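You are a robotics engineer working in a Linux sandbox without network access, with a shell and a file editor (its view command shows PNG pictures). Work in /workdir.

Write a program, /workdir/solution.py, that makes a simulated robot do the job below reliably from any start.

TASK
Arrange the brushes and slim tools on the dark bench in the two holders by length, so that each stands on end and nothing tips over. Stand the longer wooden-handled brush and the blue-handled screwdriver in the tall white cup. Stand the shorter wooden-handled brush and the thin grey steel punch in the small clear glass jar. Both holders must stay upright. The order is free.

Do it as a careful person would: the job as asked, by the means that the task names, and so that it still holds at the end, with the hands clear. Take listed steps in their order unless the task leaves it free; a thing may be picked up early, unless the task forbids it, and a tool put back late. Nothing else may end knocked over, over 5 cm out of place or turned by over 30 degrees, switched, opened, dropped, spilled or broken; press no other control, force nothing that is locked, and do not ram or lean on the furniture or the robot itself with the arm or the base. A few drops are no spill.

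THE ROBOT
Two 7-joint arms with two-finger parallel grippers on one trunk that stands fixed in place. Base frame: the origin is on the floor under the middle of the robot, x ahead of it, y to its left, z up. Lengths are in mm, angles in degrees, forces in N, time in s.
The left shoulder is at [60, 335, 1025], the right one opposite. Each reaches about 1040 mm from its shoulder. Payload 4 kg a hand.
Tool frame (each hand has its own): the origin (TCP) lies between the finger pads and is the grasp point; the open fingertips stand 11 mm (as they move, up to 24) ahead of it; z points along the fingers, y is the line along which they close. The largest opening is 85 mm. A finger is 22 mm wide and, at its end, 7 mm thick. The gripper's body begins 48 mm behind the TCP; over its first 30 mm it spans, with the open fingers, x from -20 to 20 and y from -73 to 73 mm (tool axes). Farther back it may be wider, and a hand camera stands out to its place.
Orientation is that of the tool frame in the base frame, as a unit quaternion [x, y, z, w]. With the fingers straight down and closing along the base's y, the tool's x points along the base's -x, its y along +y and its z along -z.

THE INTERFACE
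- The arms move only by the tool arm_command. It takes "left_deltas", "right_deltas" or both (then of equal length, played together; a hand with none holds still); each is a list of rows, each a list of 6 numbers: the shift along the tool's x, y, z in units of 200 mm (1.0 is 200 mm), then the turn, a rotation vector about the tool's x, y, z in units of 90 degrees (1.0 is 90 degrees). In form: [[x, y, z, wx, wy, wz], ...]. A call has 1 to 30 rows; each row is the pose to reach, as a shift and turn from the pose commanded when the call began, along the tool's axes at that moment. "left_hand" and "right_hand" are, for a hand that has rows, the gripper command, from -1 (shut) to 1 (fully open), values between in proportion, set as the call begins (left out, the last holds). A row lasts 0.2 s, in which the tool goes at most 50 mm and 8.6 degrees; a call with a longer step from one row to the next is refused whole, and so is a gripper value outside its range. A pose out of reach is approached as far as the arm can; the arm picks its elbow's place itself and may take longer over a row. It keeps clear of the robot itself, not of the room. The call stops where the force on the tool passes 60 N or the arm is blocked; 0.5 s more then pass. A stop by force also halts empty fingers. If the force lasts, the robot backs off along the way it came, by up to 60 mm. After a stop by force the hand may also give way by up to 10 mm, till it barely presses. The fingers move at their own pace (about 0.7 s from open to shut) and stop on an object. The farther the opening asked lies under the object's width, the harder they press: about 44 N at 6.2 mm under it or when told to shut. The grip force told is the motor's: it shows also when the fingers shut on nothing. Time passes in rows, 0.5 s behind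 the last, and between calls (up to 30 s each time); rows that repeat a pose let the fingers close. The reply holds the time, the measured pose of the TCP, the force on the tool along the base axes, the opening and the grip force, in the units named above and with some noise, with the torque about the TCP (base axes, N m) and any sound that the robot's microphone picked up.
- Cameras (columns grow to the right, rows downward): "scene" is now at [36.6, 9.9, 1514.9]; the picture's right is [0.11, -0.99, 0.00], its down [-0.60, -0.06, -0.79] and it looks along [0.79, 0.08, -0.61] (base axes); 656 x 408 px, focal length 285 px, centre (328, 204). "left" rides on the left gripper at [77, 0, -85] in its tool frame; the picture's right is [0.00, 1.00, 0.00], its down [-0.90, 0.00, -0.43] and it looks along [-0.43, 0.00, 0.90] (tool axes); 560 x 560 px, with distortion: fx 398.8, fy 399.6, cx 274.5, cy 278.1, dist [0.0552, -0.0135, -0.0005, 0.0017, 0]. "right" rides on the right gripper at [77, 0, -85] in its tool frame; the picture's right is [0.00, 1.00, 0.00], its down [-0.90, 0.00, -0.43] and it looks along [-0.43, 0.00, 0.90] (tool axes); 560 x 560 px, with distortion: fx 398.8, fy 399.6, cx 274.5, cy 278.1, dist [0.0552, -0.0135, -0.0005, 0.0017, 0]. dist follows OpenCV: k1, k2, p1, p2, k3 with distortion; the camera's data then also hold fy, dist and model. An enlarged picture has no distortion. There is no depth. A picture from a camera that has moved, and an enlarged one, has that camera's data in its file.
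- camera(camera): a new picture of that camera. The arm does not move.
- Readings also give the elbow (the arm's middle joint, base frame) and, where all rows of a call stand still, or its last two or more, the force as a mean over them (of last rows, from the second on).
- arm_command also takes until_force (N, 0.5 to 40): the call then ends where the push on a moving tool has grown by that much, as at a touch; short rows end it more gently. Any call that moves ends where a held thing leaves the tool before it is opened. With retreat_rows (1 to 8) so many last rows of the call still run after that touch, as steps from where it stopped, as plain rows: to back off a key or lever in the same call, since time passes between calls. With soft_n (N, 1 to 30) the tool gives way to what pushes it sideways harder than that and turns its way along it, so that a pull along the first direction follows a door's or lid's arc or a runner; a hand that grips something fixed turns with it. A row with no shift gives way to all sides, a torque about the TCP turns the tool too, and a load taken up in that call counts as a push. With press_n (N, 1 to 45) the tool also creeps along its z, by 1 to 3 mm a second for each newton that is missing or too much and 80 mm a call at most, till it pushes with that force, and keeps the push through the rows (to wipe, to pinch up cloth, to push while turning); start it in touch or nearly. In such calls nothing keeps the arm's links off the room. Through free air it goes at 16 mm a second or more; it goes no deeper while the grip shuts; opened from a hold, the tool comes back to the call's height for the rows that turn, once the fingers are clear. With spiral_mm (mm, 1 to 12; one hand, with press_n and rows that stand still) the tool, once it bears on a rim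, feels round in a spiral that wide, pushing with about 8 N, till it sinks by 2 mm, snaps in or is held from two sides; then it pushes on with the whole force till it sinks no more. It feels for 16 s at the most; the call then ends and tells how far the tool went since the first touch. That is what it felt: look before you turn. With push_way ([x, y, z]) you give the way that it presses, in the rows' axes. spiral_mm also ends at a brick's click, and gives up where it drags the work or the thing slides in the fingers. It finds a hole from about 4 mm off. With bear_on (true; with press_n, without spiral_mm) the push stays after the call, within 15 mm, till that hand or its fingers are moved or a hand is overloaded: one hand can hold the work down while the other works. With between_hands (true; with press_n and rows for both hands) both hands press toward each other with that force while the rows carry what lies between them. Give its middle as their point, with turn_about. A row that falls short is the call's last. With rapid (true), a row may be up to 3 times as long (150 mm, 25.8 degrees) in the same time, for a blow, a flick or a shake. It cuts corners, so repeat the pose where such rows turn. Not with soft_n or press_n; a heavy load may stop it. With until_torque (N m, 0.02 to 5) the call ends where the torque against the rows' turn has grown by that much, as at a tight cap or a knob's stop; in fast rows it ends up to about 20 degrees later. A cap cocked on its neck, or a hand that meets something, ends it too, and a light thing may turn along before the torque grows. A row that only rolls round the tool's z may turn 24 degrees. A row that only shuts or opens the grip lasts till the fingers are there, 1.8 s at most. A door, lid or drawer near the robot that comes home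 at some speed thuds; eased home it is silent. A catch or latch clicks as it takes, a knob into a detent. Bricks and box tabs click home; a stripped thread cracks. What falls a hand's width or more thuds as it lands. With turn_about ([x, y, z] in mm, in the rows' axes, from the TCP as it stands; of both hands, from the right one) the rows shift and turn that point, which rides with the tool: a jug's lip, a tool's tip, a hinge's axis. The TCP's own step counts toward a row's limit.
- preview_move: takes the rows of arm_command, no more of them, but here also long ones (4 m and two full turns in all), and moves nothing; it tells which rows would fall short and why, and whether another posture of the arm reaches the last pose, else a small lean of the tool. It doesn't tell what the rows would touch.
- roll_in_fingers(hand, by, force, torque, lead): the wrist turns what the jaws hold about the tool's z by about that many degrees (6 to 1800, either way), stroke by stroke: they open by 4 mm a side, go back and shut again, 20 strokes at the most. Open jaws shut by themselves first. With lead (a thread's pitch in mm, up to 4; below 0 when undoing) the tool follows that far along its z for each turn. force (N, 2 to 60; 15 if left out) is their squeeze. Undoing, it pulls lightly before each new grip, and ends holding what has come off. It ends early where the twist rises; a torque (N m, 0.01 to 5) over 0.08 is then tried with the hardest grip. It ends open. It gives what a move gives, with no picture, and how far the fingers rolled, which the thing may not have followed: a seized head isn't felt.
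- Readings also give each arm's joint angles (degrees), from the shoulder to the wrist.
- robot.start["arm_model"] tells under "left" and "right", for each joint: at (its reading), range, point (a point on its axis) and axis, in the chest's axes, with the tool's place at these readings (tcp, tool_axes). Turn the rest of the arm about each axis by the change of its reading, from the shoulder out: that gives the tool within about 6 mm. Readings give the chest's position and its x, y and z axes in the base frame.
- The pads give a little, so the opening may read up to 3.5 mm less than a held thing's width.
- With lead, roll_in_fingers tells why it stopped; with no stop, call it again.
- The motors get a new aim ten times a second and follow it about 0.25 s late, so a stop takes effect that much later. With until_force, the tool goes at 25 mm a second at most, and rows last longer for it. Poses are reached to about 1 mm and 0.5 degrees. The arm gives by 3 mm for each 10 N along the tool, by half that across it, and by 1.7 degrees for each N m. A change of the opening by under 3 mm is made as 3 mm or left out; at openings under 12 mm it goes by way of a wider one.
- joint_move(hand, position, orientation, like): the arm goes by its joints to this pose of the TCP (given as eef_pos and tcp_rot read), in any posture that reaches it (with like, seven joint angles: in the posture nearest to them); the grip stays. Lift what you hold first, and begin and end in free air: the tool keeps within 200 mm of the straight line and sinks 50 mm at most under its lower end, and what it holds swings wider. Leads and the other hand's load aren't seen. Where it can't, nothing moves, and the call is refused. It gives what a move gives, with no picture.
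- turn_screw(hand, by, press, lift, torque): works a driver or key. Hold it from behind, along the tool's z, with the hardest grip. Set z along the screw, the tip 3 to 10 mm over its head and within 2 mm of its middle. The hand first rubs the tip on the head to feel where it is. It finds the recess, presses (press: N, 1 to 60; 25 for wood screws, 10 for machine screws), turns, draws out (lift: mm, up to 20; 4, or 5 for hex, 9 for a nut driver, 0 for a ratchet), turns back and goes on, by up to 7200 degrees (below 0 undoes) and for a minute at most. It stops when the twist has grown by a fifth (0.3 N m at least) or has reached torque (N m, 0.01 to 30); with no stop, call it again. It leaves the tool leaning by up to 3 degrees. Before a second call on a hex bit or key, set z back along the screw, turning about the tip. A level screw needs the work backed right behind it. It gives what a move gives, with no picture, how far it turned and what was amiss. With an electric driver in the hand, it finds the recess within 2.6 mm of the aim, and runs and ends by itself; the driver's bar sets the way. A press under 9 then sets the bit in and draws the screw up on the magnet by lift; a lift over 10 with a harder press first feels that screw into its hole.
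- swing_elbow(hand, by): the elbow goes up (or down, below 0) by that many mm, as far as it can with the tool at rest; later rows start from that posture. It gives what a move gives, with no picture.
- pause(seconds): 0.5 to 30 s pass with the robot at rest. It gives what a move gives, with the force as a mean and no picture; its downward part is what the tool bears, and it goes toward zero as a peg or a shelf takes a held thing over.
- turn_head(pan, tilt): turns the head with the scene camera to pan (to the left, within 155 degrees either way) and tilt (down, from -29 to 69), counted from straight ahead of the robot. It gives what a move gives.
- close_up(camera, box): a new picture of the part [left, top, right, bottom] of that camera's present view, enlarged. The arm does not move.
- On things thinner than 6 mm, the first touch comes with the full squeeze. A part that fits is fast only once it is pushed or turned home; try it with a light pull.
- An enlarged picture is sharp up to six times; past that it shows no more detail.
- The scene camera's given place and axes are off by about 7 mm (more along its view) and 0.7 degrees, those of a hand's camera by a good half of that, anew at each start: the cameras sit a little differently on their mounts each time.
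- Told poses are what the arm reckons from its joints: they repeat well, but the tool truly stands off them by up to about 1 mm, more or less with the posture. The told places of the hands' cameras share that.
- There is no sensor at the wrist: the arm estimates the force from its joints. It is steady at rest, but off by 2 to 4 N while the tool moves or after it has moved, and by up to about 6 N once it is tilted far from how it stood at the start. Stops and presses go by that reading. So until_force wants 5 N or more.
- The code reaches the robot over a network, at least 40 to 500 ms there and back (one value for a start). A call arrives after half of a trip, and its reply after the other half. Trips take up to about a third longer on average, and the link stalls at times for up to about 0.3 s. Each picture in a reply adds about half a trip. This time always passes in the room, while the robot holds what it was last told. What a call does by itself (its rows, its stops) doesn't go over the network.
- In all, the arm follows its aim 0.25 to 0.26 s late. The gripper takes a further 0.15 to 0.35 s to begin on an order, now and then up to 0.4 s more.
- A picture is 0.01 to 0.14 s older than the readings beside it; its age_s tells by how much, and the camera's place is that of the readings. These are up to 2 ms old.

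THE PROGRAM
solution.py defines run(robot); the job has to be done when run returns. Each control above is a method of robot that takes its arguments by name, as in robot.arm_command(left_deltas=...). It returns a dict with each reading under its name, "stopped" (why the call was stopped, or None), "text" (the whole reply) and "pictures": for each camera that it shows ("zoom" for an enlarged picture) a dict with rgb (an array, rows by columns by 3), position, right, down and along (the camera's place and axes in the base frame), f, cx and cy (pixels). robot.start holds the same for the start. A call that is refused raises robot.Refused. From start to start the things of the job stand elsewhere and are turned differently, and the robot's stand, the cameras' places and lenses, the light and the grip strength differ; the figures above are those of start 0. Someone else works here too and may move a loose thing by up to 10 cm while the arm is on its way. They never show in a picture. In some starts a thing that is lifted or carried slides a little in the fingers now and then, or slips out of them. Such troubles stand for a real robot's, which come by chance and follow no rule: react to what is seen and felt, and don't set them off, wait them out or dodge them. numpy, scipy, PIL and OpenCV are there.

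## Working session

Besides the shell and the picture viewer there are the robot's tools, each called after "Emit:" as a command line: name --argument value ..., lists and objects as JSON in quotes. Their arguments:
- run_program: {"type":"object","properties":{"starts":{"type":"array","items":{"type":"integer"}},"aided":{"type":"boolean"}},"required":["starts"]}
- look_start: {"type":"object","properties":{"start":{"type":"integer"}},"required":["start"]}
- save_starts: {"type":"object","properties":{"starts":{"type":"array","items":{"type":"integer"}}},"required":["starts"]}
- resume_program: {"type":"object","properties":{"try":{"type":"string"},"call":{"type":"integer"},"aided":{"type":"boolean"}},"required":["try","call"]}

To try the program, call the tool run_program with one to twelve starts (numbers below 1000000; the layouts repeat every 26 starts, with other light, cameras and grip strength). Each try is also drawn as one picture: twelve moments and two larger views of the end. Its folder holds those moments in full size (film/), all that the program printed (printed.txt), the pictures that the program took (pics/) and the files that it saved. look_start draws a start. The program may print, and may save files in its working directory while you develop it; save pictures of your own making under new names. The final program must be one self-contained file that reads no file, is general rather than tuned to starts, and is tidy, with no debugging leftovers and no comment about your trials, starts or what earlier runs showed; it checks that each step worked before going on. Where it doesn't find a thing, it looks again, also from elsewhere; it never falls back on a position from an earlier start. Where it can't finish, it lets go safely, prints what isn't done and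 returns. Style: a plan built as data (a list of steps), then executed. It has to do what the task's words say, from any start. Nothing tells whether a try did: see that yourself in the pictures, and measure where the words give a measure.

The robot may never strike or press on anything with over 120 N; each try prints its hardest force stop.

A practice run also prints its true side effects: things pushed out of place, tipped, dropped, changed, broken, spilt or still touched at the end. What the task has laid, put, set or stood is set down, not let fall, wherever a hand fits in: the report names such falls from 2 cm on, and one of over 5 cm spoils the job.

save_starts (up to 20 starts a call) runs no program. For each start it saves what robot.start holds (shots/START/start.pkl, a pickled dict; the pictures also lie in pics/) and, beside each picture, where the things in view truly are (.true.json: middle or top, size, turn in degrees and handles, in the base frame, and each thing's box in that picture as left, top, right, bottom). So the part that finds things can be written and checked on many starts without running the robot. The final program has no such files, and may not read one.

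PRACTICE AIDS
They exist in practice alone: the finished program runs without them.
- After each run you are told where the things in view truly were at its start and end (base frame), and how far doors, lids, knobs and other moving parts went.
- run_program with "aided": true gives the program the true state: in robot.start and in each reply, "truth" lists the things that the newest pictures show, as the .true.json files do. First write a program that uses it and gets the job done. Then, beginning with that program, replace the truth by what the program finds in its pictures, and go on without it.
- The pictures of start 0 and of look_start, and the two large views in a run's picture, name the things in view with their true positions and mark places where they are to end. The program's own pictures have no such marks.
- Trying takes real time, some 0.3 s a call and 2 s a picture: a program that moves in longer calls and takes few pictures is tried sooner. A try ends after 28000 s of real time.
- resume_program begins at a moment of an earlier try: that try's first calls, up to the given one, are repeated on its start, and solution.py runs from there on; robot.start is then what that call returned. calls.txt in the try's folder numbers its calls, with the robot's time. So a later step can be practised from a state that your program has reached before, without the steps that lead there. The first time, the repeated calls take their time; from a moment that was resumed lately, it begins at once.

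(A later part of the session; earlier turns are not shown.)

```bash
cd /workdir && cat dev/p2_arm.py
```

```text
# ---------------------------------------------------------------- the arms

HANDS = ("left", "right")
SHOULDER = {"left": np.array([60.0, 335.0, 1025.0]), "right": np.array([60.0, -335.0, 1025.0])}
SIGNS = {"left": np.array([-1, 1, 1, 1, 1, 1, 1]), "right": np.array([1, 1, -1, 1, -1, 1, -1])}
LINKS = (420.8, 314.4, 309.5)
JOINT_LOW = np.array([-168, -118, -168, 16, -168, -110, -168])
JOINT_HIGH = np.array([168, 118, 168, 139, 168, 110, 168])
SWIVELS = np.radians(np.arange(-50, 51, 10))
FLANGE = np.diag([-1.0, -1.0, 1.0])
FULL_OPENING = 85.0
PAD_HALF_WIDTH = 11.0


def forward(hand, joints):
    """Tool pose, elbow and wrist for joint angles."""
    q = joints * SIGNS[hand]
    R, point, points = np.eye(3), SHOULDER[hand], []
    for i in range(7):
        R = R @ turn((0, 1, 0) if i % 2 else UP, q[..., i])
        if i % 2:
            point = point + LINKS[i // 2] * R[..., 2]
            points.append(point)
    return pose(R @ FLANGE, point), points[0], points[1]


def wrapped(degrees):
    return (degrees + 180) % 360 - 180


def zyz(R):
    """Both sets of z-y-z angles of rotations."""
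    tilt = np.arccos(np.clip(R[..., 2, 2], -1, 1))
    first = np.degrees(np.stack([np.arctan2(R[..., 1, 2], R[..., 0, 2]), tilt,
                                 np.arctan2(R[..., 2, 1], -R[..., 2, 0])], -1))
    return first, wrapped(first * [1, -1, 1] + [180, 0, 180])


def postures(hand, T):
    """Joint angles for tool poses, by swivel and wrist flip, with their strain (inf: no posture), elbows, wrists."""
    R = T[..., None, :3, :3]
    wrist = T[..., None, :3, 3] - LINKS[2] * R[..., 2]
    span = np.linalg.norm(wrist - SHOULDER[hand], axis=-1, keepdims=True)
    line = (wrist - SHOULDER[hand]) / span
    rise = unit(UP - line * line[..., 2:])
    ahead = (span ** 2 + LINKS[0] ** 2 - LINKS[1] ** 2) / (2 * span)
    out = np.sqrt(np.maximum(LINKS[0] ** 2 - ahead ** 2, 1.0))
    elbow = SHOULDER[hand] + ahead * line + out * (np.cos(SWIVELS)[:, None] * rise
                                                   + np.sin(SWIVELS)[:, None] * np.cross(line, rise))
    upper, fore = unit(elbow - SHOULDER[hand]), unit(wrist - elbow)
    hinge = unit(np.cross(upper, fore))
    bend = np.degrees(np.arccos(np.clip(np.sum(upper * fore, -1, keepdims=True), -1, 1)))
    one, other = zyz(np.stack([np.cross(hinge, upper), hinge, upper], -1))
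    shoulder = np.where(np.abs(one[..., 2:]) <= 90, one, other)
    flips = zyz(np.stack([np.cross(hinge, fore), hinge, fore], -2) @ R @ FLANGE)
    q = np.concatenate([np.concatenate([shoulder, bend, flip], -1) for flip in flips], -2) * SIGNS[hand]
    room = np.minimum(q - JOINT_LOW, JOINT_HIGH - q)
    strain = (np.sum(np.maximum(1 - room / 25, 0) ** 2, -1) + 2 * np.maximum(1 - np.abs(q[..., 5]) / 25, 0)
              + np.tile(SWIVELS, 2) ** 2)
    elbow = np.concatenate([elbow, elbow], -2)
    return q, np.where(room.min(-1) >= 0, strain, np.inf), elbow, np.broadcast_to(wrist, elbow.shape)


def fingertip(opening):
    """How far the fingertips stand ahead of the TCP."""
    return np.sqrt(57.2 ** 2 - (opening / 2 - 6) ** 2) - 33


def finger_beads(opening):
    """Balls (x, y, z, radius) in the tool frame that cover the fingers."""
    tip, y = fingertip(opening), opening / 2
    pad = [(x, y + 3.5, tip - back, 4.5) for x in (-7, 0, 7) for back in (4, 11, 19, 27, 35)]
    backing = [(0, y + 7, tip - back, 7.5) for back in (13, 23, 33)]
    beads = np.array(pad + backing)
    return np.vstack([beads, beads * [1, -1, 1, 1]])


def body_beads(opening):
    """Balls in the tool frame that cover the rest of the hand, its cameras and the wrist."""
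    share = np.linspace(0, 1, 4)[:, None]
    tip, y = fingertip(opening), opening / 2
    outer = (1 - share) * [0, y + 22, tip - 52, 14] + share * [0, 54 + y / 6, -72 - y / 2.5, 14]
    inner = (1 - share) * [0, y + 6, tip - 48, 16] + share * [0, 14, -84, 21]
    side = np.vstack([outer, inner, [(0, 24, -90, 22), (58, 30, -155, 22)]])
    middle = [(0, 0, -68, 20), (80, 0, -101, 22), (55, 0, -116, 10), (58, 0, -155, 22)]
    barrel = [(0, 0, z, 43) for z in range(-128, -250, -28)] + [(0, 0, -275, 52), (0, 0, -310, 55)]
    return np.vstack([side, side * [1, -1, 1, 1], middle, barrel])


def link_beads(hand, elbow, wrist):
    share = np.linspace(0, 1, 6)[:, None]
    elbow, wrist = elbow[..., None, :], wrist[..., None, :]
    centres = np.concatenate([elbow + share * (wrist - elbow), elbow + 0.6 * share * (SHOULDER[hand] - elbow)], -2)
    return centres, np.full(12, 58.0)


def segment_distance(points, a, b):
    share = np.clip((points - a) @ (b - a) / max((b - a) @ (b - a), 1e-9), 0, 1)
    return np.linalg.norm(points - a - share[..., None] * (b - a), axis=-1)


@dataclass
class Load:
    """What a hand holds: the thing, its pose in the tool frame, the end to go down and where along x it is gripped."""
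    rod: Rod
    grip: np.ndarray
    foot: int
    station: float

    def __post_init__(self):
        self.width = np.ptp(self.rod.section(self.station) @ self.grip[1, :3])

    def beads(self):
        return np.column_stack([apply(self.grip, self.rod.beads[:, :3]), self.rod.beads[:, 3]])

    def foot_point(self):
        return apply(self.grip, self.foot * self.rod.length / 2 * ALONG[None])[0]

    def twin(self):
        """What the fingers may hold instead: a brush the other way round, a six-sided tool by its flats."""
        if len(self.rod.feet) == 1:
            return replace(self, grip=self.grip @ pose(turn(ALONG, 30)))
        half_turn = pose(turn(np.cross(ALONG, self.grip[1, :3]), 180))
        return Load(self.rod, self.grip @ half_turn, -self.foot, -self.station)


SHARP, VAGUE = 2.0, 25.0  # how far a place may be off: as a hand's camera has seen it, and otherwise


@dataclass
class World:
    """Where things are believed to be."""
    places: dict = field(default_factory=dict)   # name: pose (a holder's frame is the middle of its base)
    doubt: dict = field(default_factory=dict)    # name: how far the place may be off
    inside: dict = field(default_factory=dict)   # name of a rod: name of the holder it stands in
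    bench: object = None

    def contents(self, name):
        return [rod for rod, holder in self.inside.items() if holder == name and rod in self.places]

    def put(self, name, T, doubt):
        """Note a thing's place on the bench; what stands in it goes along."""
        for rod in self.contents(name):
            self.places[rod] = shifted(self.places[rod], T[:3, 3] - self.places[name][:3, 3])
        self.places[name], self.doubt[name] = T, doubt
        self.inside.pop(name, None)

    def let_go(self, load, tool, doubt):
        """Note where a load ends when it leaves the fingers: in a holder under its foot, or else on the bench."""
        name, T, foot = load.rod.name, tool @ load.grip, apply(tool, load.foot_point()[None])[0]
        for holder in HOLDERS.values():
            if holder.name in self.places and np.linalg.norm((foot - self.places[holder.name][:3, 3])[:2]) < holder.bore:
                self.put(name, load.rod.resting(T[:3, :3], T[:3, 3], BENCH + holder.floor), doubt)
                self.inside[name] = holder.name
                return
        self.put(name, load.rod.lying([*T[:2, 3], bearing(T[:3, 0]), 0]), doubt)

    def without(self, *names):
        return replace(self, places={n: T for n, T in self.places.items() if n not in names})

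    def clearance(self, centres, radii):
        """Least distance of sets of balls (last axis but one) to the things."""
        least = np.full(centres.shape[:-1], 1000.0)
        for name, T in self.places.items():
            if name in HOLDERS:
                h = HOLDERS[name]
                across = np.linalg.norm(centres[..., :2] - T[:2, 3], axis=-1) - h.radius + h.wall / 2
                distance = np.hypot(across, np.maximum(centres[..., 2] - h.top + h.wall / 2, 0)) - h.wall / 2
            else:
                rod = RODS[name]
                distance = np.min([segment_distance(centres, *apply(T, ends)) - r
                                   for ends, r in zip(rod.capsules, rod.capsule_radii)], 0)
            least = np.minimum(least, distance - self.doubt.get(name, 0))
        return (least - radii).min(-1)

    def room(self, centres, radii):
        """Least distance to the things, the bench top, the wall behind it and the robot's trunk and head."""
        trunk = segment_distance(centres, np.array([-20.0, 0, 800]), np.array([-20.0, 0, 1520])) - 130
        fixed = np.minimum(centres[..., 2] - BENCH, trunk)
        if self.bench:
            fixed = np.minimum(fixed, self.bench.to_wall(centres))
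        return np.minimum((fixed - radii).min(-1), self.clearance(centres, radii))


def hand_beads(opening, load=None):
    if load:
        return np.vstack([finger_beads(load.width), body_beads(load.width), load.beads()])
    return np.vstack([finger_beads(opening), body_beads(opening)])


def best_posture(hand, poses, world, near=None):
    """The easiest posture that serves a run of close poses: its cost and its joint angles at the first."""
    q, strain, elbow, wrist = postures(hand, np.asarray(poses))
    cost = strain.max(0)
    if not np.isfinite(cost).any():
        return np.inf, None
    if len(q) > 1:
        jump = np.abs(np.diff(q[..., 4:], axis=0)).max((0, 2))
        cost = np.where(jump < 40, cost + jump / 40, np.inf)
    cost = np.where(world.room(*link_beads(hand, elbow, wrist)).min(0) > 25, cost, np.inf)
    if near is not None:
        cost = cost + np.abs(q[0] - near) @ [1, 1, 0.5, 1, 1, 1, 0.5] / 250
    best = int(np.argmin(cost))
    return cost[best], q[0, best]


def arm_room(hand, joints, beads, world):
    T, elbow, wrist = forward(hand, joints)
    return np.minimum(world.room(apply(T, beads[:, :3]), beads[:, 3]), world.room(*link_beads(hand, elbow, wrist)))


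def route(hand, start, goal, beads, world, margin=30.0):
    """Joint angles to pass through, with straight joint moves between them that keep clear of everything."""
    ends = np.array([start, goal])
    at_ends = np.minimum(arm_room(hand, ends, beads, world) - 3, margin)
    end_points = forward(hand, ends)[0][:, :3, 3]

    def free(a, b):
        joints = np.linspace(a, b, 3 + int(np.abs(b - a).sum() / 3))
        away = np.linalg.norm(forward(hand, joints)[0][:, None, :3, 3] - end_points, axis=-1)
        needed = np.minimum(margin, (at_ends + 0.15 * away).min(-1))
        return bool(np.all(arm_room(hand, joints, beads, world) >= needed))

    def raised(joints, height):
        T = forward(hand, joints)[0]
        homeward = unit((SHOULDER[hand] - T[:3, 3]) * [1, 1, 0])
        for back in (0, 0.5, 1):
            q, strain = postures(hand, shifted(T, height * (UP + back * homeward)))[:2]
            change = np.where(np.isfinite(strain), np.abs(q - joints).sum(-1), np.inf)
            if change.min() < 60 + height / 2:
                return q[np.argmin(change)]
        return joints + np.array([0, -1, 0, 0, 0, 0, 0]) * height / 10 * np.cos(np.radians(joints[2]))

    if free(start, goal):
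        return [goal]
    heights = (0, 40, 90, 150, 220, 300)
    firsts = {h: q for h in heights if free(start, q := raised(start, h) if h else start)}
    lasts = {h: q for h in heights if free(q := raised(goal, h) if h else goal, goal)}
    pairs = sorted(itertools.product(firsts, lasts), key=sum)
    for a, b in pairs:
        if free(firsts[a], lasts[b]):
            return [firsts[a]] * (a > 0) + [lasts[b]] * (b > 0) + [goal]
    chance = np.random.default_rng(0)
    for _ in range(150 if pairs else 0):
        a, b = pairs[chance.integers(len(pairs))]
        via = firsts[a] + chance.random(7) * (lasts[b] - firsts[a]) + chance.normal(0, 15, 7)
        via = np.clip(via, JOINT_LOW, JOINT_HIGH)
        if free(firsts[a], via) and free(via, lasts[b]):
            return [firsts[a]] * (a > 0) + [via] + [lasts[b]] * (b > 0) + [goal]
    raise Trouble(f"no free way for the {hand} arm")
```

```bash
cd /workdir && cat dev/p4_plan.py
```

```text
# ---------------------------------------------------------------- planning

TILTS = (35, 27, 43, 18, 10)
CAMERA_IN_TOOL = pose(axes([-0.431, 0, 0.902], np.array([0.0, 1, 0])), [77, 0, -85])


@dataclass(frozen=True)
class Style:
    """How a lying thing is taken: fingers tilted toward the foot, and turned off its length by skew."""
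    hand: str
    foot: int
    tilt: float
    skew: float = 0.0
    middle: bool = False


@dataclass
class Grip:
    style: Style
    high: np.ndarray
    near: np.ndarray
    at: np.ndarray
    joints: np.ndarray
    opening: float
    load: Load
    cost: float


@dataclass
class Insertion:
    approach: np.ndarray
    hover: np.ndarray
    deep: np.ndarray
    rest: np.ndarray
    away: np.ndarray
    joints: np.ndarray
    cost: float
    slack: float


@dataclass
class Laying:
    high: np.ndarray
    at: np.ndarray
    joints: np.ndarray
    cost: float
    useful: bool


def crowding(distance, wanted):
    return 2 * max(1 - distance / wanted, 0) ** 2


def nominal_load(rod, lying, style):
    """The tool pose that grips a lying thing square to its length, and the load that results."""
    bulk = max(rod.parts, key=lambda p: np.prod(p.high - p.low))
    station = (bulk.low[0] + bulk.high[0]) / 2 if style.middle else -style.foot * (rod.length / 2 - rod.grip_at)
    ahead = style.foot * unit(lying[:3, 0] * [1, 1, 0])
    across = np.cross(UP, ahead)
    sideways = rod.section(station) @ lying[:3, :3].T @ across
    point = apply(lying, np.array([[station, 0, 0]]))[0] + across * (sideways.max() + sideways.min()) / 2
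    width, sine, cosine = np.ptp(sideways), np.sin(np.radians(style.tilt)), np.cos(np.radians(style.tilt))
    R = axes(sine * ahead - cosine * UP, ahead)
    lowest = BENCH + (1.0 if rod is PUNCH else 3.0)
    height = lowest + fingertip(width) * cosine + PAD_HALF_WIDTH * sine
    T = pose(R, point - R[:, 2] * (height - point[2]) / cosine)
    return T, point, Load(rod, np.linalg.inv(T) @ lying, style.foot, station)


def plan_grip(rod, lying, style, world, near=None):
    """The way to a grip in this style, or None."""
    others = world.without(rod.name)
    square, point, load = nominal_load(rod, lying, style)
    at = pose(None, point) @ pose(turn(UP, style.skew)) @ pose(None, -point) @ square
    skew = np.radians(abs(style.skew))
    opening = load.width / np.cos(skew) + 24 * np.tan(skew) + 18
    homeward = unit((SHOULDER[style.hand] - at[:3, 3]) * [1, 1, 0])
    for back in (0.0, 0.4, 0.8):
        slope = UP + back * homeward
        poses = [shifted(at, h * slope) for h in (130, 85)] + [shifted(at, 40 * (UP + back * homeward / 2)), at]
        cost, joints = best_posture(style.hand, poses, others, near)
        if joints is None:
            continue
        path = np.concatenate([between(a, b, 4) for a, b in zip(poses, poses[1:])])
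        room = min(others.clearance(apply(some, b[:, :3]), b[:, 3]).min() for some, b in
                   ((path, hand_beads(opening)), (path, hand_beads(0, load)), (path[:1], hand_beads(FULL_OPENING))))
        if room > 5:
            cost += crowding(room, 30) + back + abs(style.skew) / 15
            return Grip(style, poses[0], poses[2], at, joints, opening, load, cost)
    return None


def standing(load, facing, spot, height, lean=0.0, toward=UP):
    """Tool pose that faces this way and holds the load on end over a spot, its lowest point at this height."""
    in_tool = axes(-load.foot * load.grip[:3, 0], UP)
    R = turn(np.cross(UP, toward), lean) @ axes(UP, heading(facing)) @ in_tool.T
    foot = R @ load.foot_point()
    lowest = (apply(load.grip, load.rod.corners) @ R[2]).min()
    return pose(R, (np.asarray(spot) - foot) * [1, 1, 0] + UP * (height - lowest))


def plan_insertion(hand, load, holder, world, near=None, thorough=True):
    """The best way to stand the load in the holder, or None."""
    others = world.without(load.rod.name)
    contents = others.contents(holder.name)
    vessel = World({n: world.places[n] for n in [holder.name] + contents})
    around = others.without(holder.name, *contents)
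    centre, floor = world.places[holder.name][:3, 3], BENCH + holder.floor
    skin = apply(load.grip, load.rod.skin)
    body = hand_beads(load.width + 10)

    def clear(poses, beads, things):
        return things.clearance(apply(poses, beads[:, :3]), beads[:, 3])

    def course(facing, spot):
        hover, deep = standing(load, facing, spot, holder.top + 15), standing(load, facing, spot, floor + 8)
        return [shifted(hover, -45 * heading(facing))] + list(between(hover, deep, 5))

    def leaning(facing, spot):
        """The pose nearest to the wall in which the load leans outward; the first thing leans to a side."""
        toward = unit(spot - centre) if contents else max(heading(facing + np.array([90, -90])), key=centre.dot)
        for lean in (5, 2.5, 0) if contents else (10, 8, 0):
            slide = np.arange(-14, 30, 0.5)[:, None] * toward
            poses = standing(load, facing, spot + slide, floor, lean, toward)
            fits = (vessel.clearance(apply(poses, skin), 0) > 2) & (clear(poses, body, vessel) > 1.5)
            fits &= np.linalg.norm((spot + slide - centre)[:, :2], axis=1) < holder.bore
            if fits.any():
                return poses[np.flatnonzero(fits)[-1]]
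        return standing(load, facing, spot, floor)

    def freest_spot(facing):
        drops = np.linspace(0, holder.height - holder.floor, 4)[:, None] * UP
        sweep = (apply(standing(load, facing, np.zeros(3), floor), skin[::2]) + drops[:, None]).reshape(-1, 3)
        spot, reach = centre, holder.bore - 4
        for _ in range(3):
            spots = spot + lifted(np.array(list(itertools.product(np.linspace(-reach, reach, 7), repeat=2))))
            spots = spots[np.linalg.norm(spots - centre, axis=1) < holder.bore]
            slack = np.minimum(vessel.clearance(sweep + spots[:, None] * [1, 1, 0], 0),
                               clear(standing(load, facing, spots, floor), body, vessel) + 5)
            spot, reach = spots[np.argmax(slack)], reach / 3
        return spot, slack.max()

    radial = bearing(centre - SHOULDER[hand])
    options = []
    for facing in radial + np.array([0, 8, -8, 16, -16, 25, -25, 35, -35, 50, -50, 65, -65, 85, -85]):
        poses = course(facing, centre)
        cost, joints = best_posture(hand, poses, others, near)
        if joints is not None:
            room = clear(np.array(poses), hand_beads(0, load), around).min()
            tops = [apply(world.places[n], RODS[n].corners) for n in contents]
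            behind = sum(max(0.5 - unit((c[np.argmax(c[:, 2])] - centre) * [1, 1, 0]) @ heading(facing), 0) for c in tops)
            if room > 6:
                options.append((cost + crowding(room, 40) + 2 * behind, facing))
    best = None
    for cost, facing in sorted(options)[:5 if thorough else 3]:
        if best and (cost > best.cost or not thorough):
            break
        spot, slack = freest_spot(facing)
        if slack < 2:
            continue
        poses, rest = course(facing, spot), leaning(facing, spot)
        away = shifted(rest, -70 * rest[:3, 2] + 10 * UP)
        joints = best_posture(hand, poses + [rest, away], others, near)[1]
        path = np.array(poses + [rest, away])
        if joints is None or clear(path, body, around).min() < 5 or clear(path, body, vessel).min() < 0:
            continue
        cost += crowding(slack, 9)
        if not best or cost < best.cost:
            best = Insertion(poses[0], poses[1], poses[-1], rest, away, joints, cost, slack)
    return best


def insertion_costs(rod, lying, holder, world):
    """For each style of grip from which the thing could be stood in the holder, what that costs."""
    costs = {}
    for hand, foot, tilt in itertools.product(HANDS, rod.feet, TILTS):
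        style = Style(hand, foot, tilt)
        way = plan_insertion(hand, nominal_load(rod, lying, style)[2], holder, world, thorough=False)
        if way:
            costs[style] = way.cost + abs(tilt - TILTS[0]) / (12 if rod is PUNCH else 20)
    return costs


def plan_direct(rod, lying, costs, world, skews=(0, 12, -12)):
    """The best grip from which the thing can go straight to its holder, or None."""
    best = None
    for style, cost in sorted(costs.items(), key=lambda item: item[1]):
        for skew in skews:
            if best and cost + abs(skew) / 15 > best.cost:
                break
            grip = plan_grip(rod, lying, replace(style, skew=skew), world)
            if grip and (not best or grip.cost + cost < best.cost):
                grip.cost += cost
                best = grip
    return best


def plan_laying(hand, load, world, costs, start):
    """The best way to lay the load down near a pose, if possible so that it can go to its holder from there."""
    rod, others = load.rod, world.without(load.rod.name)
    length = load.grip[:3, 0]
    attitude = axes(unit(-UP + length * length[2]), length).T @ load.grip[:3, :3]
    roll = np.degrees(np.arctan2(attitude[2, 1], attitude[1, 1]))
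    easiest = dict(sorted(costs.items(), key=lambda item: item[1])[:5])
    beads = np.vstack([hand_beads(load.width + 16), load.beads()])
    options = np.array([(*spot, yaw, roll) for spot in world.bench.spots(50, 60) for yaw in range(0, 360, 30)])
    options = options[world.bench.is_bare(apply(rod.lying(options), rod.stations)).all(1)]
    efforts = (np.linalg.norm(options[:, :2] - start[:2, 3], axis=1) / 250
               + np.abs(wrapped(options[:, 2] - bearing(start[:3, 0]))) / 180)
    found = []
    for i in np.argsort(efforts)[:700]:
        lying = rod.lying(options[i])
        at = lying @ np.linalg.inv(load.grip)
        poses = np.array([shifted(at, h * UP) for h in (70, 35, 0)])
        cost, joints = best_posture(hand, poses, others)
        if joints is None or others.clearance(apply(poses, beads[:, :3]), beads[:, 3]).min() < 25:
            continue
        onward = plan_direct(rod, lying, easiest, others, skews=(0,))
        found.append(Laying(poses[0], at, joints, efforts[i] + cost + (onward.cost if onward else 50), bool(onward)))
        if sum(laying.useful for laying in found) >= 20:
            break
    return min(found, key=lambda laying: laying.cost, default=None)


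def plan_relay(rod, lying, costs, world, failures):
    """A grip in the middle by which the thing can be laid where a direct grip is possible, or None."""
    styles = [Style(*values, True) for values in
              itertools.product(HANDS, (1, -1), (0, 15, 30, 43), (0, 15, -15, 30, -30, 45, -45))]
    grips = filter(None, (plan_grip(rod, lying, style, world) for style in styles))
    for grip in sorted(grips, key=lambda g: g.cost + failures[rod.name, g.style])[:6]:
        laying = plan_laying(grip.style.hand, grip.load, world, costs, lying)
        if laying and laying.useful:
            return grip
    return None


FROM_ABOVE = list(itertools.product((88, 72, 58, 45), (230, 290, 380)))  # elevations and distances of the camera
PAST_A_LOAD = list(itertools.product((50, 38, 62), (240, 300, 380)))
FROM_AFAR = list(itertools.product((88, 70, 55, 42), (450, 550)))


def plan_looks(hand, target, size, world, near, load, stances):
    """Costs, tool poses and joint angles from which the hand's camera sees a ball of this size."""
    radial = bearing(target - SHOULDER[hand])
    beads = hand_beads(FULL_OPENING, load)
    in_the_way = World({n: T for n, T in world.places.items() if np.linalg.norm((T[:3, 3] - target)[:2]) > size})
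    for (elevation, distance), swing, aside, spin in itertools.product(
            stances, (0, 25, -25, 55, -55), (-19, 19) if load else (0,), (1, -1)):
        ray = np.cos(np.radians(elevation)) * heading(radial + swing) - np.sin(np.radians(elevation)) * UP
        R = axes(ray, spin * heading(radial + swing - 90)) @ turn(ACROSS, aside) @ turn(ALONG, -8)
        T = pose(R, target - distance * ray) @ np.linalg.inv(CAMERA_IN_TOOL)
        cost, joints = best_posture(hand, [T], world, near)
        if joints is None or world.room(apply(T, beads[:, :3]), beads[:, 3]) < 30:
            continue
        sight = target - np.linspace(size + 20, distance, 12)[:, None] * ray
        cost += 2 * crowding(in_the_way.clearance(sight, 0), size + 10)
        cost += abs(stances[0][0] - elevation) / 40 + (distance - stances[0][1]) / 150
        if load:
            cost += min(crowding(world.bench.inset((T @ load.grip)[:3, 3]), 100), 2)
        yield cost, T, joints
```

```bash
cd /workdir && cat dev/p3_vision.py
```

```text
# ---------------------------------------------------------------- matching shapes to pictures

OPPONENTS = np.array([[1 / 3, 1, 0], [1 / 3, -1, 1], [1 / 3, 0, -1]], np.float32)  # brightness, red, yellow
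TINTS = {"wood": lambda light, warmth: 0.6 * light + 3.0 * warmth,
         "blue": lambda light, warmth: -1.2 * warmth,
         "dark": lambda light, warmth: -2.2 * light - 2.8 * np.abs(warmth)}


class View:
    """A picture with its camera, and maps of its edges and colours."""

    def __init__(self, picture, shift=0.0):
        self.origin = np.asarray(picture["position"]) + shift
        self.axes = np.array([picture[name] for name in ("right", "down", "along")])
        self.focal = np.array([picture["f"], picture.get("fy", picture["f"])])
        self.centre = np.array([picture["cx"], picture["cy"]]) - 0.5
        self.dist = picture.get("dist", np.zeros(5))
        self.colours = cv2.GaussianBlur(np.log(picture["rgb"].astype(np.float32) + 10) @ OPPONENTS, (0, 0), 1.0)
        self.open = np.ones(self.colours.shape[:2], np.float32)
        dy, dx = np.gradient(self.colours, axis=(0, 1))
        grain = np.median(dx ** 2 + dy ** 2, axis=(0, 1)) + 1e-6
        xx, yy, xy = ((a * b / grain).sum(-1) for a, b in ((dx, dx), (dy, dy), (dx, dy)))
        self.edges = np.dstack([yy - xx, -2 * xy]) / (cv2.dilate(xx + yy, np.ones((5, 5))) + 20)[..., None]
        self.blurred = {}

    def project(self, points):
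        p = ((points - self.origin) @ self.axes.T).astype(np.float32)
        x, y = (np.clip(p[..., i] / np.maximum(p[..., 2], 1), -2, 2) for i in (0, 1))
        if self.dist.any():
            k1, k2, p1, p2, _ = self.dist.tolist()
            r2 = np.minimum(x * x + y * y, 1.5)
            scale = 1 + r2 * (k1 + k2 * r2) + 2 * p1 * y + 2 * p2 * x
            x, y = x * scale + p2 * r2, y * scale + p1 * r2
        return np.stack([x, y], -1) * self.focal.astype(np.float32) + self.centre.astype(np.float32)

    def on_plane(self, pixels, height):
        rays = np.column_stack([(pixels - self.centre) / self.focal, np.ones(len(pixels))]) @ self.axes
        return self.origin + rays * (height - self.origin[2]) / np.minimum(rays[:, 2:], -0.05)

    def scale(self, point):
        """Pixels for each mm at a point."""
        return self.focal[0] / max((point - self.origin) @ self.axes[2], 50)

    def covered(self, points, margin=1):
        """A map that is 1 within the hull of these points."""
        mask = np.zeros_like(self.open)
        if np.any((points - self.origin) @ self.axes[2] > 10):
            hull = cv2.convexHull(self.project(points).round().astype(np.int32))
            cv2.polylines(cv2.fillConvexPoly(mask, hull, 1), [hull], True, 1, 2 * margin)
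        return mask

    def hide(self, mask):
        self.open, self.blurred = self.open * (mask < 0.5), {}

    def sample(self, image, pixels):
        flat = pixels.reshape(-1, 2)
        padded = np.pad(flat, ((0, -len(flat) % 1024), (0, 0))).reshape(-1, 1024, 2)
        values = cv2.remap(image, padded, None, cv2.INTER_LINEAR).reshape((-1,) + image.shape[2:])
        return values[:len(flat)].reshape(pixels.shape[:-1] + image.shape[2:])

    def sees(self, points):
        return self.sample(self.open, self.project(points)) > 0.5

    def tint(self, rod, near):
        """From 0 to 1: where stripes of a thing's width, at the distance of this point, stand out in its colour."""
        width = rod.width * self.scale(near)
        stripes = TINTS[rod.colour](self.colours[..., 0], self.colours[..., 1] + self.colours[..., 2])
        for operation, size in ((cv2.MORPH_TOPHAT, 1.7 * width + 4), (cv2.MORPH_CLOSE, 0.8 * width * (rod is PUNCH))):
            stripes = cv2.morphologyEx(stripes, operation, np.ones((int(size) | 1,) * 2))
        return cv2.GaussianBlur(np.clip(1.4 * stripes - 0.4, 0, 1), (0, 0), width / 9) * self.open

    def plain(self, points, reach):
        """A map that is 0 within reach of all that is brighter or more colourful than the bench at these points."""
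        reach *= self.scale(points.mean(0))
        excess = self.colours - np.median(self.sample(self.colours, self.project(points)), 0)
        plain = (excess[..., 0] < 0.5) & (np.linalg.norm(excess[..., 1:], axis=-1) < 0.35)
        return cv2.erode(plain.astype(np.float32), np.ones((2 * int(reach) + 1,) * 2))

    def match(self, blur, points, directions, weights=1.0, least=0.55):
        """From 0 to 1: how well the picture's edges follow outlines, given as points with their directions."""
        if blur not in self.blurred:
            maps = np.dstack([self.edges * self.open[..., None], self.open])
            self.blurred[blur] = cv2.GaussianBlur(maps, (0, 0), blur) if blur else maps
        pixels = self.project(points)
        x, y = np.moveaxis(unit(self.project(points + directions) - pixels), -1, 0)
        a, b, seen = np.moveaxis(self.sample(self.blurred[blur], pixels), -1, 0)
        weights = np.broadcast_to(weights, seen.shape)
        along = np.sum(weights * (a * (x * x - y * y) + b * 2 * x * y), -1)
        return along / np.maximum(np.sum(weights * seen, -1), least * weights.sum(-1))


def climb(score, start, spread, blurs, count=96):
    """Improve parameters by sampling ever closer round the best ones, on ever sharper edges."""
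    chance = np.random.default_rng(0)
    best, scatter = np.array(start, float), np.diag(np.square(spread, dtype=float))
    for blur in blurs:
        steps = chance.standard_normal((count // 2, len(best))) @ np.linalg.cholesky(scatter).T
        steps = np.vstack([steps, -steps])
        steps = steps[np.argsort(-score(best + steps, blur))[:count // 8]]
        best, scatter = best + steps.mean(0), 0.25 * scatter + 0.75 * steps.T @ steps / len(steps)
    return best


ROUGH, FINE = (3, 3, 3, 1.5, 1.5, 1.5), (1.5, 1.5, 1.5, 0, 0, 0, 0, 0, 0, 0)


def grid(centre, reach, step):
    """Points of a square grid within a circle."""
    line = np.arange(-(reach // step), reach // step + 1) * step
    points = np.stack(np.meshgrid(line, line), -1).reshape(-1, 2)
    return centre[:2] + points[np.linalg.norm(points, axis=1) <= reach]


def distinct(guesses, scores, spread, count):
    """The best guesses that differ from each other by more than the spread."""
    guesses, picked = guesses[np.argsort(-scores)[:4000]], []
    while len(guesses) and len(picked) < count:
        picked.append(guesses[0])
        guesses = guesses[np.any(np.abs(guesses - guesses[0]) > spread, axis=1)]
    return picked


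def outline(view, rod, T):
    """Points and directions, in the thing's frame, of the outlines of its pieces where they are to be seen."""
    eye, samples = apply(np.linalg.inv(T), view.origin[None])[0], []
    for part in rod.parts:
        pixels = view.project(apply(T, part.corners))
        hull = cv2.convexHull(pixels, returnPoints=False)[:, 0]
        lines = np.array([[*(a + share * (b - a)), *unit(b - a)] for i, j in zip(hull, np.roll(hull, 1))
                          for a, b in [part.corners[[i, j]]]
                          for share in np.linspace(0, 1, 1 + int(1.3 * np.linalg.norm(pixels[i] - pixels[j]) ** 0.5))[1:-1]]
                         ).reshape(-1, 6)
        for other in rod.parts:
            if other is not part:
                lines = lines[~other.hides(eye, lines[:, :3], 0.4 if other.colour == part.colour else -0.4)]
        samples.append(lines)
    return np.hsplit(np.vstack(samples), 2)


def refine(view, rod, place, start, spread, blurs, doubt=np.inf):
    """Fit a thing's outline to the edges; place turns numbers into poses. Gives the match and the numbers."""
    points, directions = outline(view, rod, place(start))
    if not len(points):
        return 0.0, start

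    def score(numbers, blur):
        T = place(numbers)
        match = view.match(blur, apply(T, points), directions @ np.swapaxes(T[..., :3, :3], -1, -2))
        return match - 0.02 * np.sum((numbers / doubt) ** 2, -1) / (1 + blur)

    best = climb(score, start, spread, blurs)
    return score(best, 0), best


def search(view, rod, tint, place, guesses, spread, tries, variants):
    """Pick guesses by colour, then fit them to the edges. Gives the best one's quality and pose."""
    def painted(numbers):
        return view.sample(tint, view.project(apply(place(numbers), rod.stations))) @ rod.paint

    def quality(match, numbers, handicap):
        return match * np.clip(0.3 + painted(numbers), 0.3, 1) - handicap, numbers, handicap

    scores = np.concatenate([painted(some) for some in np.array_split(guesses, 1 + len(guesses) // 20000)])
    fits = [quality(*refine(view, rod, place, numbers, spread, ROUGH), handicap)
            for guess in distinct(guesses, scores, 2.5 * spread, tries) for numbers, handicap in variants(guess)]
    for count, share, blurs in ((10, 0.8, ROUGH), (5, 0.5, FINE)):
        fits = [quality(*refine(view, rod, place, numbers, spread * share, blurs), handicap)
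                for _, numbers, handicap in sorted(fits, key=lambda fit: -fit[0])[:count]]
    best = max(fits, key=lambda fit: fit[0])
    return best[0], place(best[1])


def match_lying(view, rod, spots):
    """The best pose of a thing that lies on the bench with a point of its body over one of the spots."""
    anchor = rod.stations[rod.paint > 0][np.sum(rod.paint > 0) // 2]
    points = np.pad(spots, ((0, 0), (0, 1))) + UP * (rod.lying([0, 0, 0, 0])[2, 3] + anchor[2])
    points = points[view.sees(points)]
    if not len(points):
        return 0.0, None
    tint = view.tint(rod, points.mean(0)) * (view.plain(points, 8) if rod is PUNCH else 1)
    strength = view.sample(tint, view.project(points))
    points = points[np.argsort(-strength)[:min(1200, np.sum(strength > 0.15))]]
    if not len(points):
        return 0.0, None
    yaws = np.tile(np.arange(0, 180, 5.0), len(points))
    middles = np.repeat(points, 36, axis=0) - anchor[0] * heading(yaws)
    guesses = np.column_stack([middles[:, :2], yaws, 0 * yaws])

    def variants(numbers):
        flipped = numbers + [*(2 * anchor[0] * heading(numbers[2])[:2]), 180, 0]
        return [(n + [0, 0, 0, roll], 0.04 * (roll > 0)) for n in (numbers, flipped) for roll in rod.rolls]

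    return search(view, rod, tint, rod.lying, guesses, np.array([4, 4, 3, 1e-3]), 16 // len(rod.rolls) ** 1.5 + 1, variants)


def match_standing(view, rod, holder, centre):
    """The best pose of a thing that stands in a holder, from where its axis meets the floor and the rim's level."""
    def place(numbers):
        foot = centre + np.pad(numbers[..., :2], [(0, 0)] * (numbers.ndim - 1) + [(0, 1)])
        up = unit(np.concatenate([numbers[..., 2:4] - numbers[..., :2], 0 * numbers[..., :1] + holder.height], -1))
        R = axes(up, heading(numbers[..., 4])) @ turn(ACROSS, 90 * np.sign(numbers[..., 5]))
        return rod.resting(R, foot + up * rod.length / 2 - R[..., 2] * rod.stations[0, 2], BENCH + holder.floor)

    def variants(numbers):
        spins = range(0, 360, 45) if len(rod.rolls) > 1 else (0, 30)
        return [(np.array([*numbers[:4], spin, foot]), 0) for spin in spins for foot in rod.feet]

    feet, rims = (grid(np.zeros(2), holder.bore - 3, holder.bore / count) for count in (4.5, 8))
    guesses = np.array([[*foot, *rim, 0, 1] for foot in feet for rim in rims])
    spread = np.array([3, 3, 2, 2, 15, 1e-3])
    tint = view.tint(rod, centre + UP * rod.length / 2)
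    return search(view, rod, tint, place, guesses, spread, 5 if len(rod.rolls) > 1 else 14, variants)


def holder_outline(view, holder, spots):
    """Points, directions and weights on the rim, floor, base and sides of a holder that stands on each spot."""
    base = np.pad(spots, [(0, 0)] * (spots.ndim - 1) + [(0, 1)]) + UP * BENCH
    away = view.origin - base
    facing, distance = bearing(away)[..., None], np.linalg.norm(away[..., :2], axis=-1, keepdims=True)
    side, aslant = np.degrees(np.arccos(np.minimum(holder.radius / distance, 1))), distance > 1.4 * holder.radius
    circle, shares = facing + np.arange(0, 360, 12.0), np.linspace(0.1, 0.9, 10)
    curves = [(circle, holder.radius, holder.height, 1), (circle + 6, holder.bore, holder.height, 1),
              (circle, holder.bore, holder.floor, holder is JAR),
              (facing + side * (2 * shares - 1), holder.radius, 0, aslant)]
    points = [base[..., None, :] + radius * heading(angles) + UP * height for angles, radius, height, _ in curves]
    directions = [heading(curve[0] + 90) for curve in curves]
    weights = [np.ones_like(curve[0]) * curve[3] for curve in curves]
    for angle in (facing + side, facing - side):
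        points.append(base[..., None, :] + holder.radius * heading(angle) + np.outer(shares, UP * holder.height))
        directions.append(np.zeros_like(points[-1]) + UP)
        weights.append(weights[3])
    return np.concatenate(points, -2), np.concatenate(directions, -2), np.concatenate(weights, -1)


def match_holder(view, holder, spots):
    """The best pose of a holder that stands upright on one of the spots."""
    def score(numbers, blur):
        return view.match(blur, *holder_outline(view, holder, numbers))

    scores = np.concatenate([score(some, 1.5) for some in np.array_split(spots, 1 + len(spots) // 5000)])
    fits = [climb(score, spot, [1.5, 1.5], FINE, 32) for spot in distinct(spots, scores, 6, 5)]
    best = max(fits, key=lambda spot: score(spot, 0))
    return score(best, 0), pose(None, [*best, BENCH])


def match_mount(view, tool, opening):
    """How far the hand's camera truly sits from its told place, in the tool frame, going by the pads' edges."""
    edges = [((11, 7.3, -5), (11, 7.3, -36.5)), ((11, 2.1, -5), (11, 2.1, -36.5)), ((11, 2.1, -36.5), (11, 7.3, -36.5)),
             ((-9.9, 0, -5), (-9.9, 0, -36.5)), ((-6, 0, 0), (6, 0, 0)), ((10.3, 1, -1), (10.3, 6, -1))]
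    points = np.vstack([np.linspace(a, b, 9)[1:-1] for a, b in edges]) + [0, opening / 2, fingertip(opening)]
    directions = np.repeat([unit(np.subtract(b, a)) for a, b in edges], 7, axis=0)
    points, directions = (np.vstack([v, v * [1, -1, 1]]) for v in (points, directions))

    def score(shifts, blur):
        return view.match(blur, apply(tool, points - shifts[..., None, :]), directions @ tool[:3, :3].T)

    guesses = np.array(list(itertools.product(np.arange(-10.5, 11, 1.5), repeat=3)))
    best = climb(score, guesses[np.argmax(score(guesses, 3))], [1.2] * 3, FINE)
    return score(best, 0), best


def hide_fingers(view, tool, opening):
    tip, y = fingertip(opening), opening / 2
    finger = np.array([(11, y, tip), (-11, y, tip), (11, y + 14, tip), (-11, y, tip - 40), (19, y + 3, -45),
                       (19, y + 60, -25), (19, y + 40, -70), (-19, y, -70)])
    for side in (1, -1):
        view.hide(view.covered(apply(tool, finger * [1, side, 1]), 4))


def match_held(view, tool, load):
    """The pose in the tool frame of a thing that may have slid between the pads since it was last seen."""
    normal = np.cross(load.grip[:3, 0], ACROSS)

    def place(numbers):
        return tool @ pose(turn(ACROSS, numbers[..., 3]) @ turn(normal, numbers[..., 4]), numbers[..., :3]) @ load.grip

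    spread, doubt = np.array([1.5, 0.5, 1.5, 2, 0.4]), np.array([4, 2, 4, 6, 2])
    match, numbers = max((refine(view, load.rod, place, np.array([0, 0, 0, pitch, 0.0]), spread, ROUGH + FINE, doubt)
                          for pitch in (0, -7, 7, -16, 16)), key=lambda fit: fit[0])
    match, numbers = refine(view, load.rod, place, numbers, spread / 2, FINE, doubt)
    return match, np.linalg.inv(tool) @ place(numbers)


def bench_outline(view):
    """Corners (x, y) of the bench top: the evenly coloured patch round the middle of the head camera's picture."""
    points = np.dstack(np.meshgrid(np.arange(0, 1600, 8.0), np.arange(-1200, 1200, 8.0), BENCH))
    pixels = view.project(points)
    colours = view.sample(cv2.medianBlur(view.colours, 3), pixels)
    middle = np.all(np.abs(pixels - view.centre) < [60, 25], -1)
    even = np.all(np.abs(colours - np.median(colours[middle], 0)) < [0.4, 0.06, 0.09], -1)
    even = cv2.morphologyEx(even.astype(np.uint8), cv2.MORPH_OPEN, np.ones((7, 7)))
    patches = cv2.connectedComponents(even, connectivity=4)[1]
    patch = patches == np.argmax(np.bincount(patches[middle], even[middle]))
    return cv2.boxPoints(cv2.minAreaRect(points[patch][:, :2].astype(np.float32)))


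def mosaic(tiles):
    """One picture out of equally enlarged parts of the same view."""
    corners = -np.array([(tile["cx"], tile["cy"]) for tile in tiles])
    offsets, (height, width, _) = (corners - corners.min(0)).round().astype(int), tiles[0]["rgb"].shape
    rgb = np.zeros((offsets[:, 1].max() + height, offsets[:, 0].max() + width, 3), np.uint8)
    for tile, (x, y) in zip(tiles, offsets):
        rgb[y:y + height, x:x + width] = tile["rgb"]
    return dict(tiles[0], rgb=rgb, cx=-corners[:, 0].min(), cy=-corners[:, 1].min())
```

```bash
cd /workdir && cat dev/p5_run.py
```

```text
# ---------------------------------------------------------------- moving

PARKED = np.array([85.0, 6, 0, 76, 0, 98, 0])


class Slipped(Trouble):
    """The hand has lost what it held."""


class Arm:
    """One arm: its latest readings, what it holds, and checked moves."""

    def __init__(self, robot, hand):
        self.robot, self.hand, self.load = robot, hand, None
        self.read(robot.start)

    def read(self, reply, aim=None):
        self.pose = pose(Rotation.from_quat(reply[f"{self.hand}_tcp_rot"]).as_matrix(), reply[f"{self.hand}_eef_pos"])
        self.aim = aim if aim is not None and not reply["stopped"] and self.is_at(aim, 10) else self.pose
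        self.joints = np.array(reply[f"{self.hand}_joint angles"])
        self.width = reply[f"{self.hand}_width"]
        if self.load and self.width < 0.5 * self.load.width:
            name, self.load = self.load.rod.name, None
            raise Slipped(f"the {name} slipped out of the fingers")
        return reply["stopped"]

    def is_at(self, target, tolerance=3.0):
        shift, spin = gap(self.pose, target)
        return np.linalg.norm(shift) < tolerance and np.linalg.norm(spin) < tolerance / 2

    def call(self, control, aim, **arguments):
        try:
            reply = getattr(self.robot, control)(**arguments)
        except self.robot.Refused as refusal:
            raise Trouble(f"{control} was refused: {refusal}") from None
        TRACE(self, control, arguments, reply, aim)
        return self.read(reply, aim)

    def beads(self):
        return hand_beads(self.width, self.load)

    def set_opening(self, opening):
        command = float(np.clip(2 * opening / FULL_OPENING - 1, -1, 1))
        self.call("arm_command", self.aim, **{f"{self.hand}_deltas": [[0.0] * 6] * 3, f"{self.hand}_hand": command})

    def move(self, target, step=25.0, touch=None):
        """Go straight to a pose, by this many mm a row; with touch, stop at that force. Tells if it was stopped."""
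        for _ in range(8):
            shift, spin = gap(self.aim, target)
            count = int(max(np.linalg.norm(shift) / step, np.linalg.norm(spin) / min(5.0, step))) + 1
            shares = np.minimum(np.arange(1, count + 2) / count, 1)[:30, None]
            rows = np.hstack([shares * shift / 200, shares * spin / 90]).tolist()
            guard = {"until_force": touch} if touch else {}
            aim = between(self.aim, target, count + 1)[min(count, 30)]
            stopped = self.call("arm_command", aim, **{f"{self.hand}_deltas": rows}, **guard)
            if stopped or count <= 30:
                return stopped
        return None

    def line(self, target, step=25.0, touch=None):
        """Go straight to a pose that has to be reached."""
        for _ in range(2):
            stopped = self.move(target, step, touch)
            if stopped:
                raise Trouble(f"the {self.hand} hand was stopped: {stopped}")
            if self.is_at(target):
                return
        raise Trouble(f"the {self.hand} hand fell short of its aim")

    def travel(self, target, joints, world):
        """Go by the joints, clear of all things, to a pose in the given posture."""
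        stations, last = [], self.joints
        for corner in route(self.hand, last, joints, self.beads(), world):
            count = int(np.max(np.abs(corner - last) / [35, 25, 50, 30, 50, 40, 70])) + 1
            stations += list(np.linspace(last, corner, count + 1)[1:])
            last = corner
        for i, station in enumerate(stations):
            T = target if i == len(stations) - 1 else forward(self.hand, station)[0]
            stopped = self.call("joint_move", T, hand=self.hand, position=T[:3, 3].tolist(), like=station.tolist(),
                                orientation=Rotation.from_matrix(T[:3, :3]).as_quat().tolist())
            if stopped:
                raise Trouble(f"the {self.hand} arm was stopped: {stopped}")
        if np.linalg.norm(gap(self.pose, target)[0]) > 8:
            raise Trouble(f"the {self.hand} arm did not arrive")

    def park(self, world):
        joints = PARKED * SIGNS[self.hand] * (1 if self.hand == "left" else [-1, 1, 1, 1, 1, 1, 1])
        T = forward(self.hand, joints)[0]
        if np.linalg.norm(T[:3, 3] - self.pose[:3, 3]) > 30:
            self.travel(T, joints, world)


# ---------------------------------------------------------------- the job

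class Job:
    def __init__(self, robot):
        self.arms = {hand: Arm(robot, hand) for hand in HANDS}
        self.world = World()
        self.eyes = Eyes(robot, self.arms, self.world)

    def use(self, hand):
        """The arm of this hand, with the other one out of its way."""
        for arm in self.arms.values():
            if arm.hand != hand:
                arm.park(self.world)
        return self.arms.get(hand)

    def survey(self):
        self.use(None)
        self.eyes.survey()

    def inspect(self, holder):
        """Look into a holder from above for its exact place and for what stands in it."""
        target = self.world.places[holder.name][:3, 3] + UP * holder.height
        hand = min(HANDS, key=lambda h: np.linalg.norm(target - SHOULDER[h]))
        arm = self.use(hand)
        arm.set_opening(FULL_OPENING)
        for T, joints in plan_look(hand, target, holder.radius, self.world, arm.joints)[:1]:
            arm.travel(T, joints, self.world)
            if self.eyes.find_holder(holder, arm):
                return
        raise Trouble(f"the {holder.name} is not to be seen")

    def take(self, rod, grip):
        arm = self.use(grip.style.hand)
        arm.set_opening(grip.opening + 25)
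        arm.travel(grip.high, grip.joints, self.world)
        self.eyes.find_lying(rod, arm)
        grip = plan_grip(rod, self.world.places[rod.name], grip.style, self.world, arm.joints)
        arm.set_opening(grip.opening)
        for _ in range(4):
            arm.line(grip.near)
            self.eyes.find_lying(rod, arm)
            grip = plan_grip(rod, self.world.places[rod.name], grip.style, self.world, arm.joints)
            if np.linalg.norm(gap(arm.pose, grip.near)[0]) < 4:
                break
            print("moved", rod.name)
        arm.line(shifted(grip.at, 6 * UP), 5, touch=9)
        if rod is PUNCH:
            print("touch", arm.move(shifted(grip.at, -12 * UP), 0.7, touch=5) is not None, arm.pose[2, 3] - grip.at[2, 3])
            arm.move(shifted(arm.pose, 1.0 * UP), 1)
        else:
            arm.line(grip.at, 2, touch=9)
        self.eyes.check_grip(grip.load, arm, "open")
        arm.set_opening(0)
        if not grip.load.width - 7 < arm.width < grip.load.width + 5:
            raise Trouble(f"the fingers missed the {rod.name}")
        arm.load = grip.load
        del self.world.places[rod.name]
        self.eyes.check_grip(arm.load, arm, "closed")
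        arm.line(grip.near, 10)
        self.eyes.check_grip(arm.load, arm, 'raised')
        arm.line(grip.high)
        self.eyes.check_grip(arm.load, arm, "lifted")
        return arm

    def lay(self, arm, costs):
        load = arm.load
        cost, at, joints = plan_laying(arm.hand, load, self.world, self.eyes.free_spots(), costs, arm.pose @ load.grip)
        arm.travel(shifted(at, 70 * UP), joints, self.world)
        self.eyes.check_grip(arm.load, arm, "laying")
        arm.line(shifted(at, 8 * UP), 5, touch=9)
        arm.move(shifted(at, -14 * UP), 0.8, touch=5)
        self.world.places[load.rod.name], arm.load = at @ load.grip, None
        arm.set_opening(load.width + 16)
        arm.line(shifted(at, 70 * UP))

    def stand(self, rod, holder):
        self.inspect(holder)
        for _ in range(3):
            lying = self.world.places[rod.name]
            costs = self.costs = insertion_costs(rod, lying, holder, self.world)
            grip = plan_direct(rod, lying, costs, self.world)
            if grip:
                break
            grip = plan_relay(rod, lying, costs, self.world, self.eyes.free_spots())
            print("relay", grip.style)
            self.lay(self.take(rod, grip), costs)
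        print(rod.name, grip.style)
        arm = self.take(rod, grip)
        way = plan_insertion(arm.hand, arm.load, holder, self.world, arm.joints)
        target = self.world.places[holder.name][:3, 3] + UP * holder.height
        T, joints = plan_look(arm.hand, target, holder.radius, self.world, way.joints, arm.load, (50, 38, 62), (240, 300))[0]
        arm.travel(T, joints, self.world)
        self.eyes.find_holder(holder, arm)
        way = plan_insertion(arm.hand, arm.load, holder, self.world, arm.joints)
        arm.travel(way.approach, way.joints, self.world)
        self.eyes.check_grip(arm.load, arm, "approach")
        arm.line(way.hover, 15)
        self.eyes.check_grip(arm.load, arm, "hover")
        arm.line(between(way.hover, way.deep, 3)[1], 4, touch=8)
        self.eyes.check_grip(arm.load, arm, "half")
        arm.line(way.deep, 4, touch=8)
        self.eyes.check_grip(arm.load, arm, "deep")
        arm.line(shifted(way.rest, 5 * UP), 3, touch=8)
        touched = arm.move(shifted(way.rest, -16 * UP), 0.8, touch=5) is not None
        print("floor", touched, arm.pose[2, 3] - way.rest[2, 3], "slack", way.slack)
        self.eyes.check_grip(arm.load, arm, "rest")
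        load, arm.load = arm.load, None
        self.world.places[rod.name], self.world.inside[rod.name] = arm.pose @ load.grip, holder.name
        arm.set_opening(load.width + 10)
        arm.line(way.away, 8)
        self.eyes.check_grip(load, arm, "away")


def run(robot):
    job = Job(robot)
    try:
        job.survey()
        for rod, holder in ((SHORT_BRUSH, JAR), (PUNCH, JAR), (LONG_BRUSH, CUP), (SCREWDRIVER, CUP)):
            for attempt in range(3):
                try:
                    job.stand(rod, holder)
                    break
                except Trouble as trouble:
                    print("TROUBLE", trouble)
                    for arm in job.arms.values():
                        if arm.pose[2, 3] < 1150:
                            arm.move(shifted(arm.pose, (1150 - arm.pose[2, 3]) * UP), 10)
                        if arm.load:
                            job.lay(arm, job.costs)
                            arm.move(shifted(arm.pose, 100 * UP), 10)
                    job.survey()
        job.inspect(JAR)
        job.inspect(CUP)
        job.survey()
    finally:
        SAVE()
```

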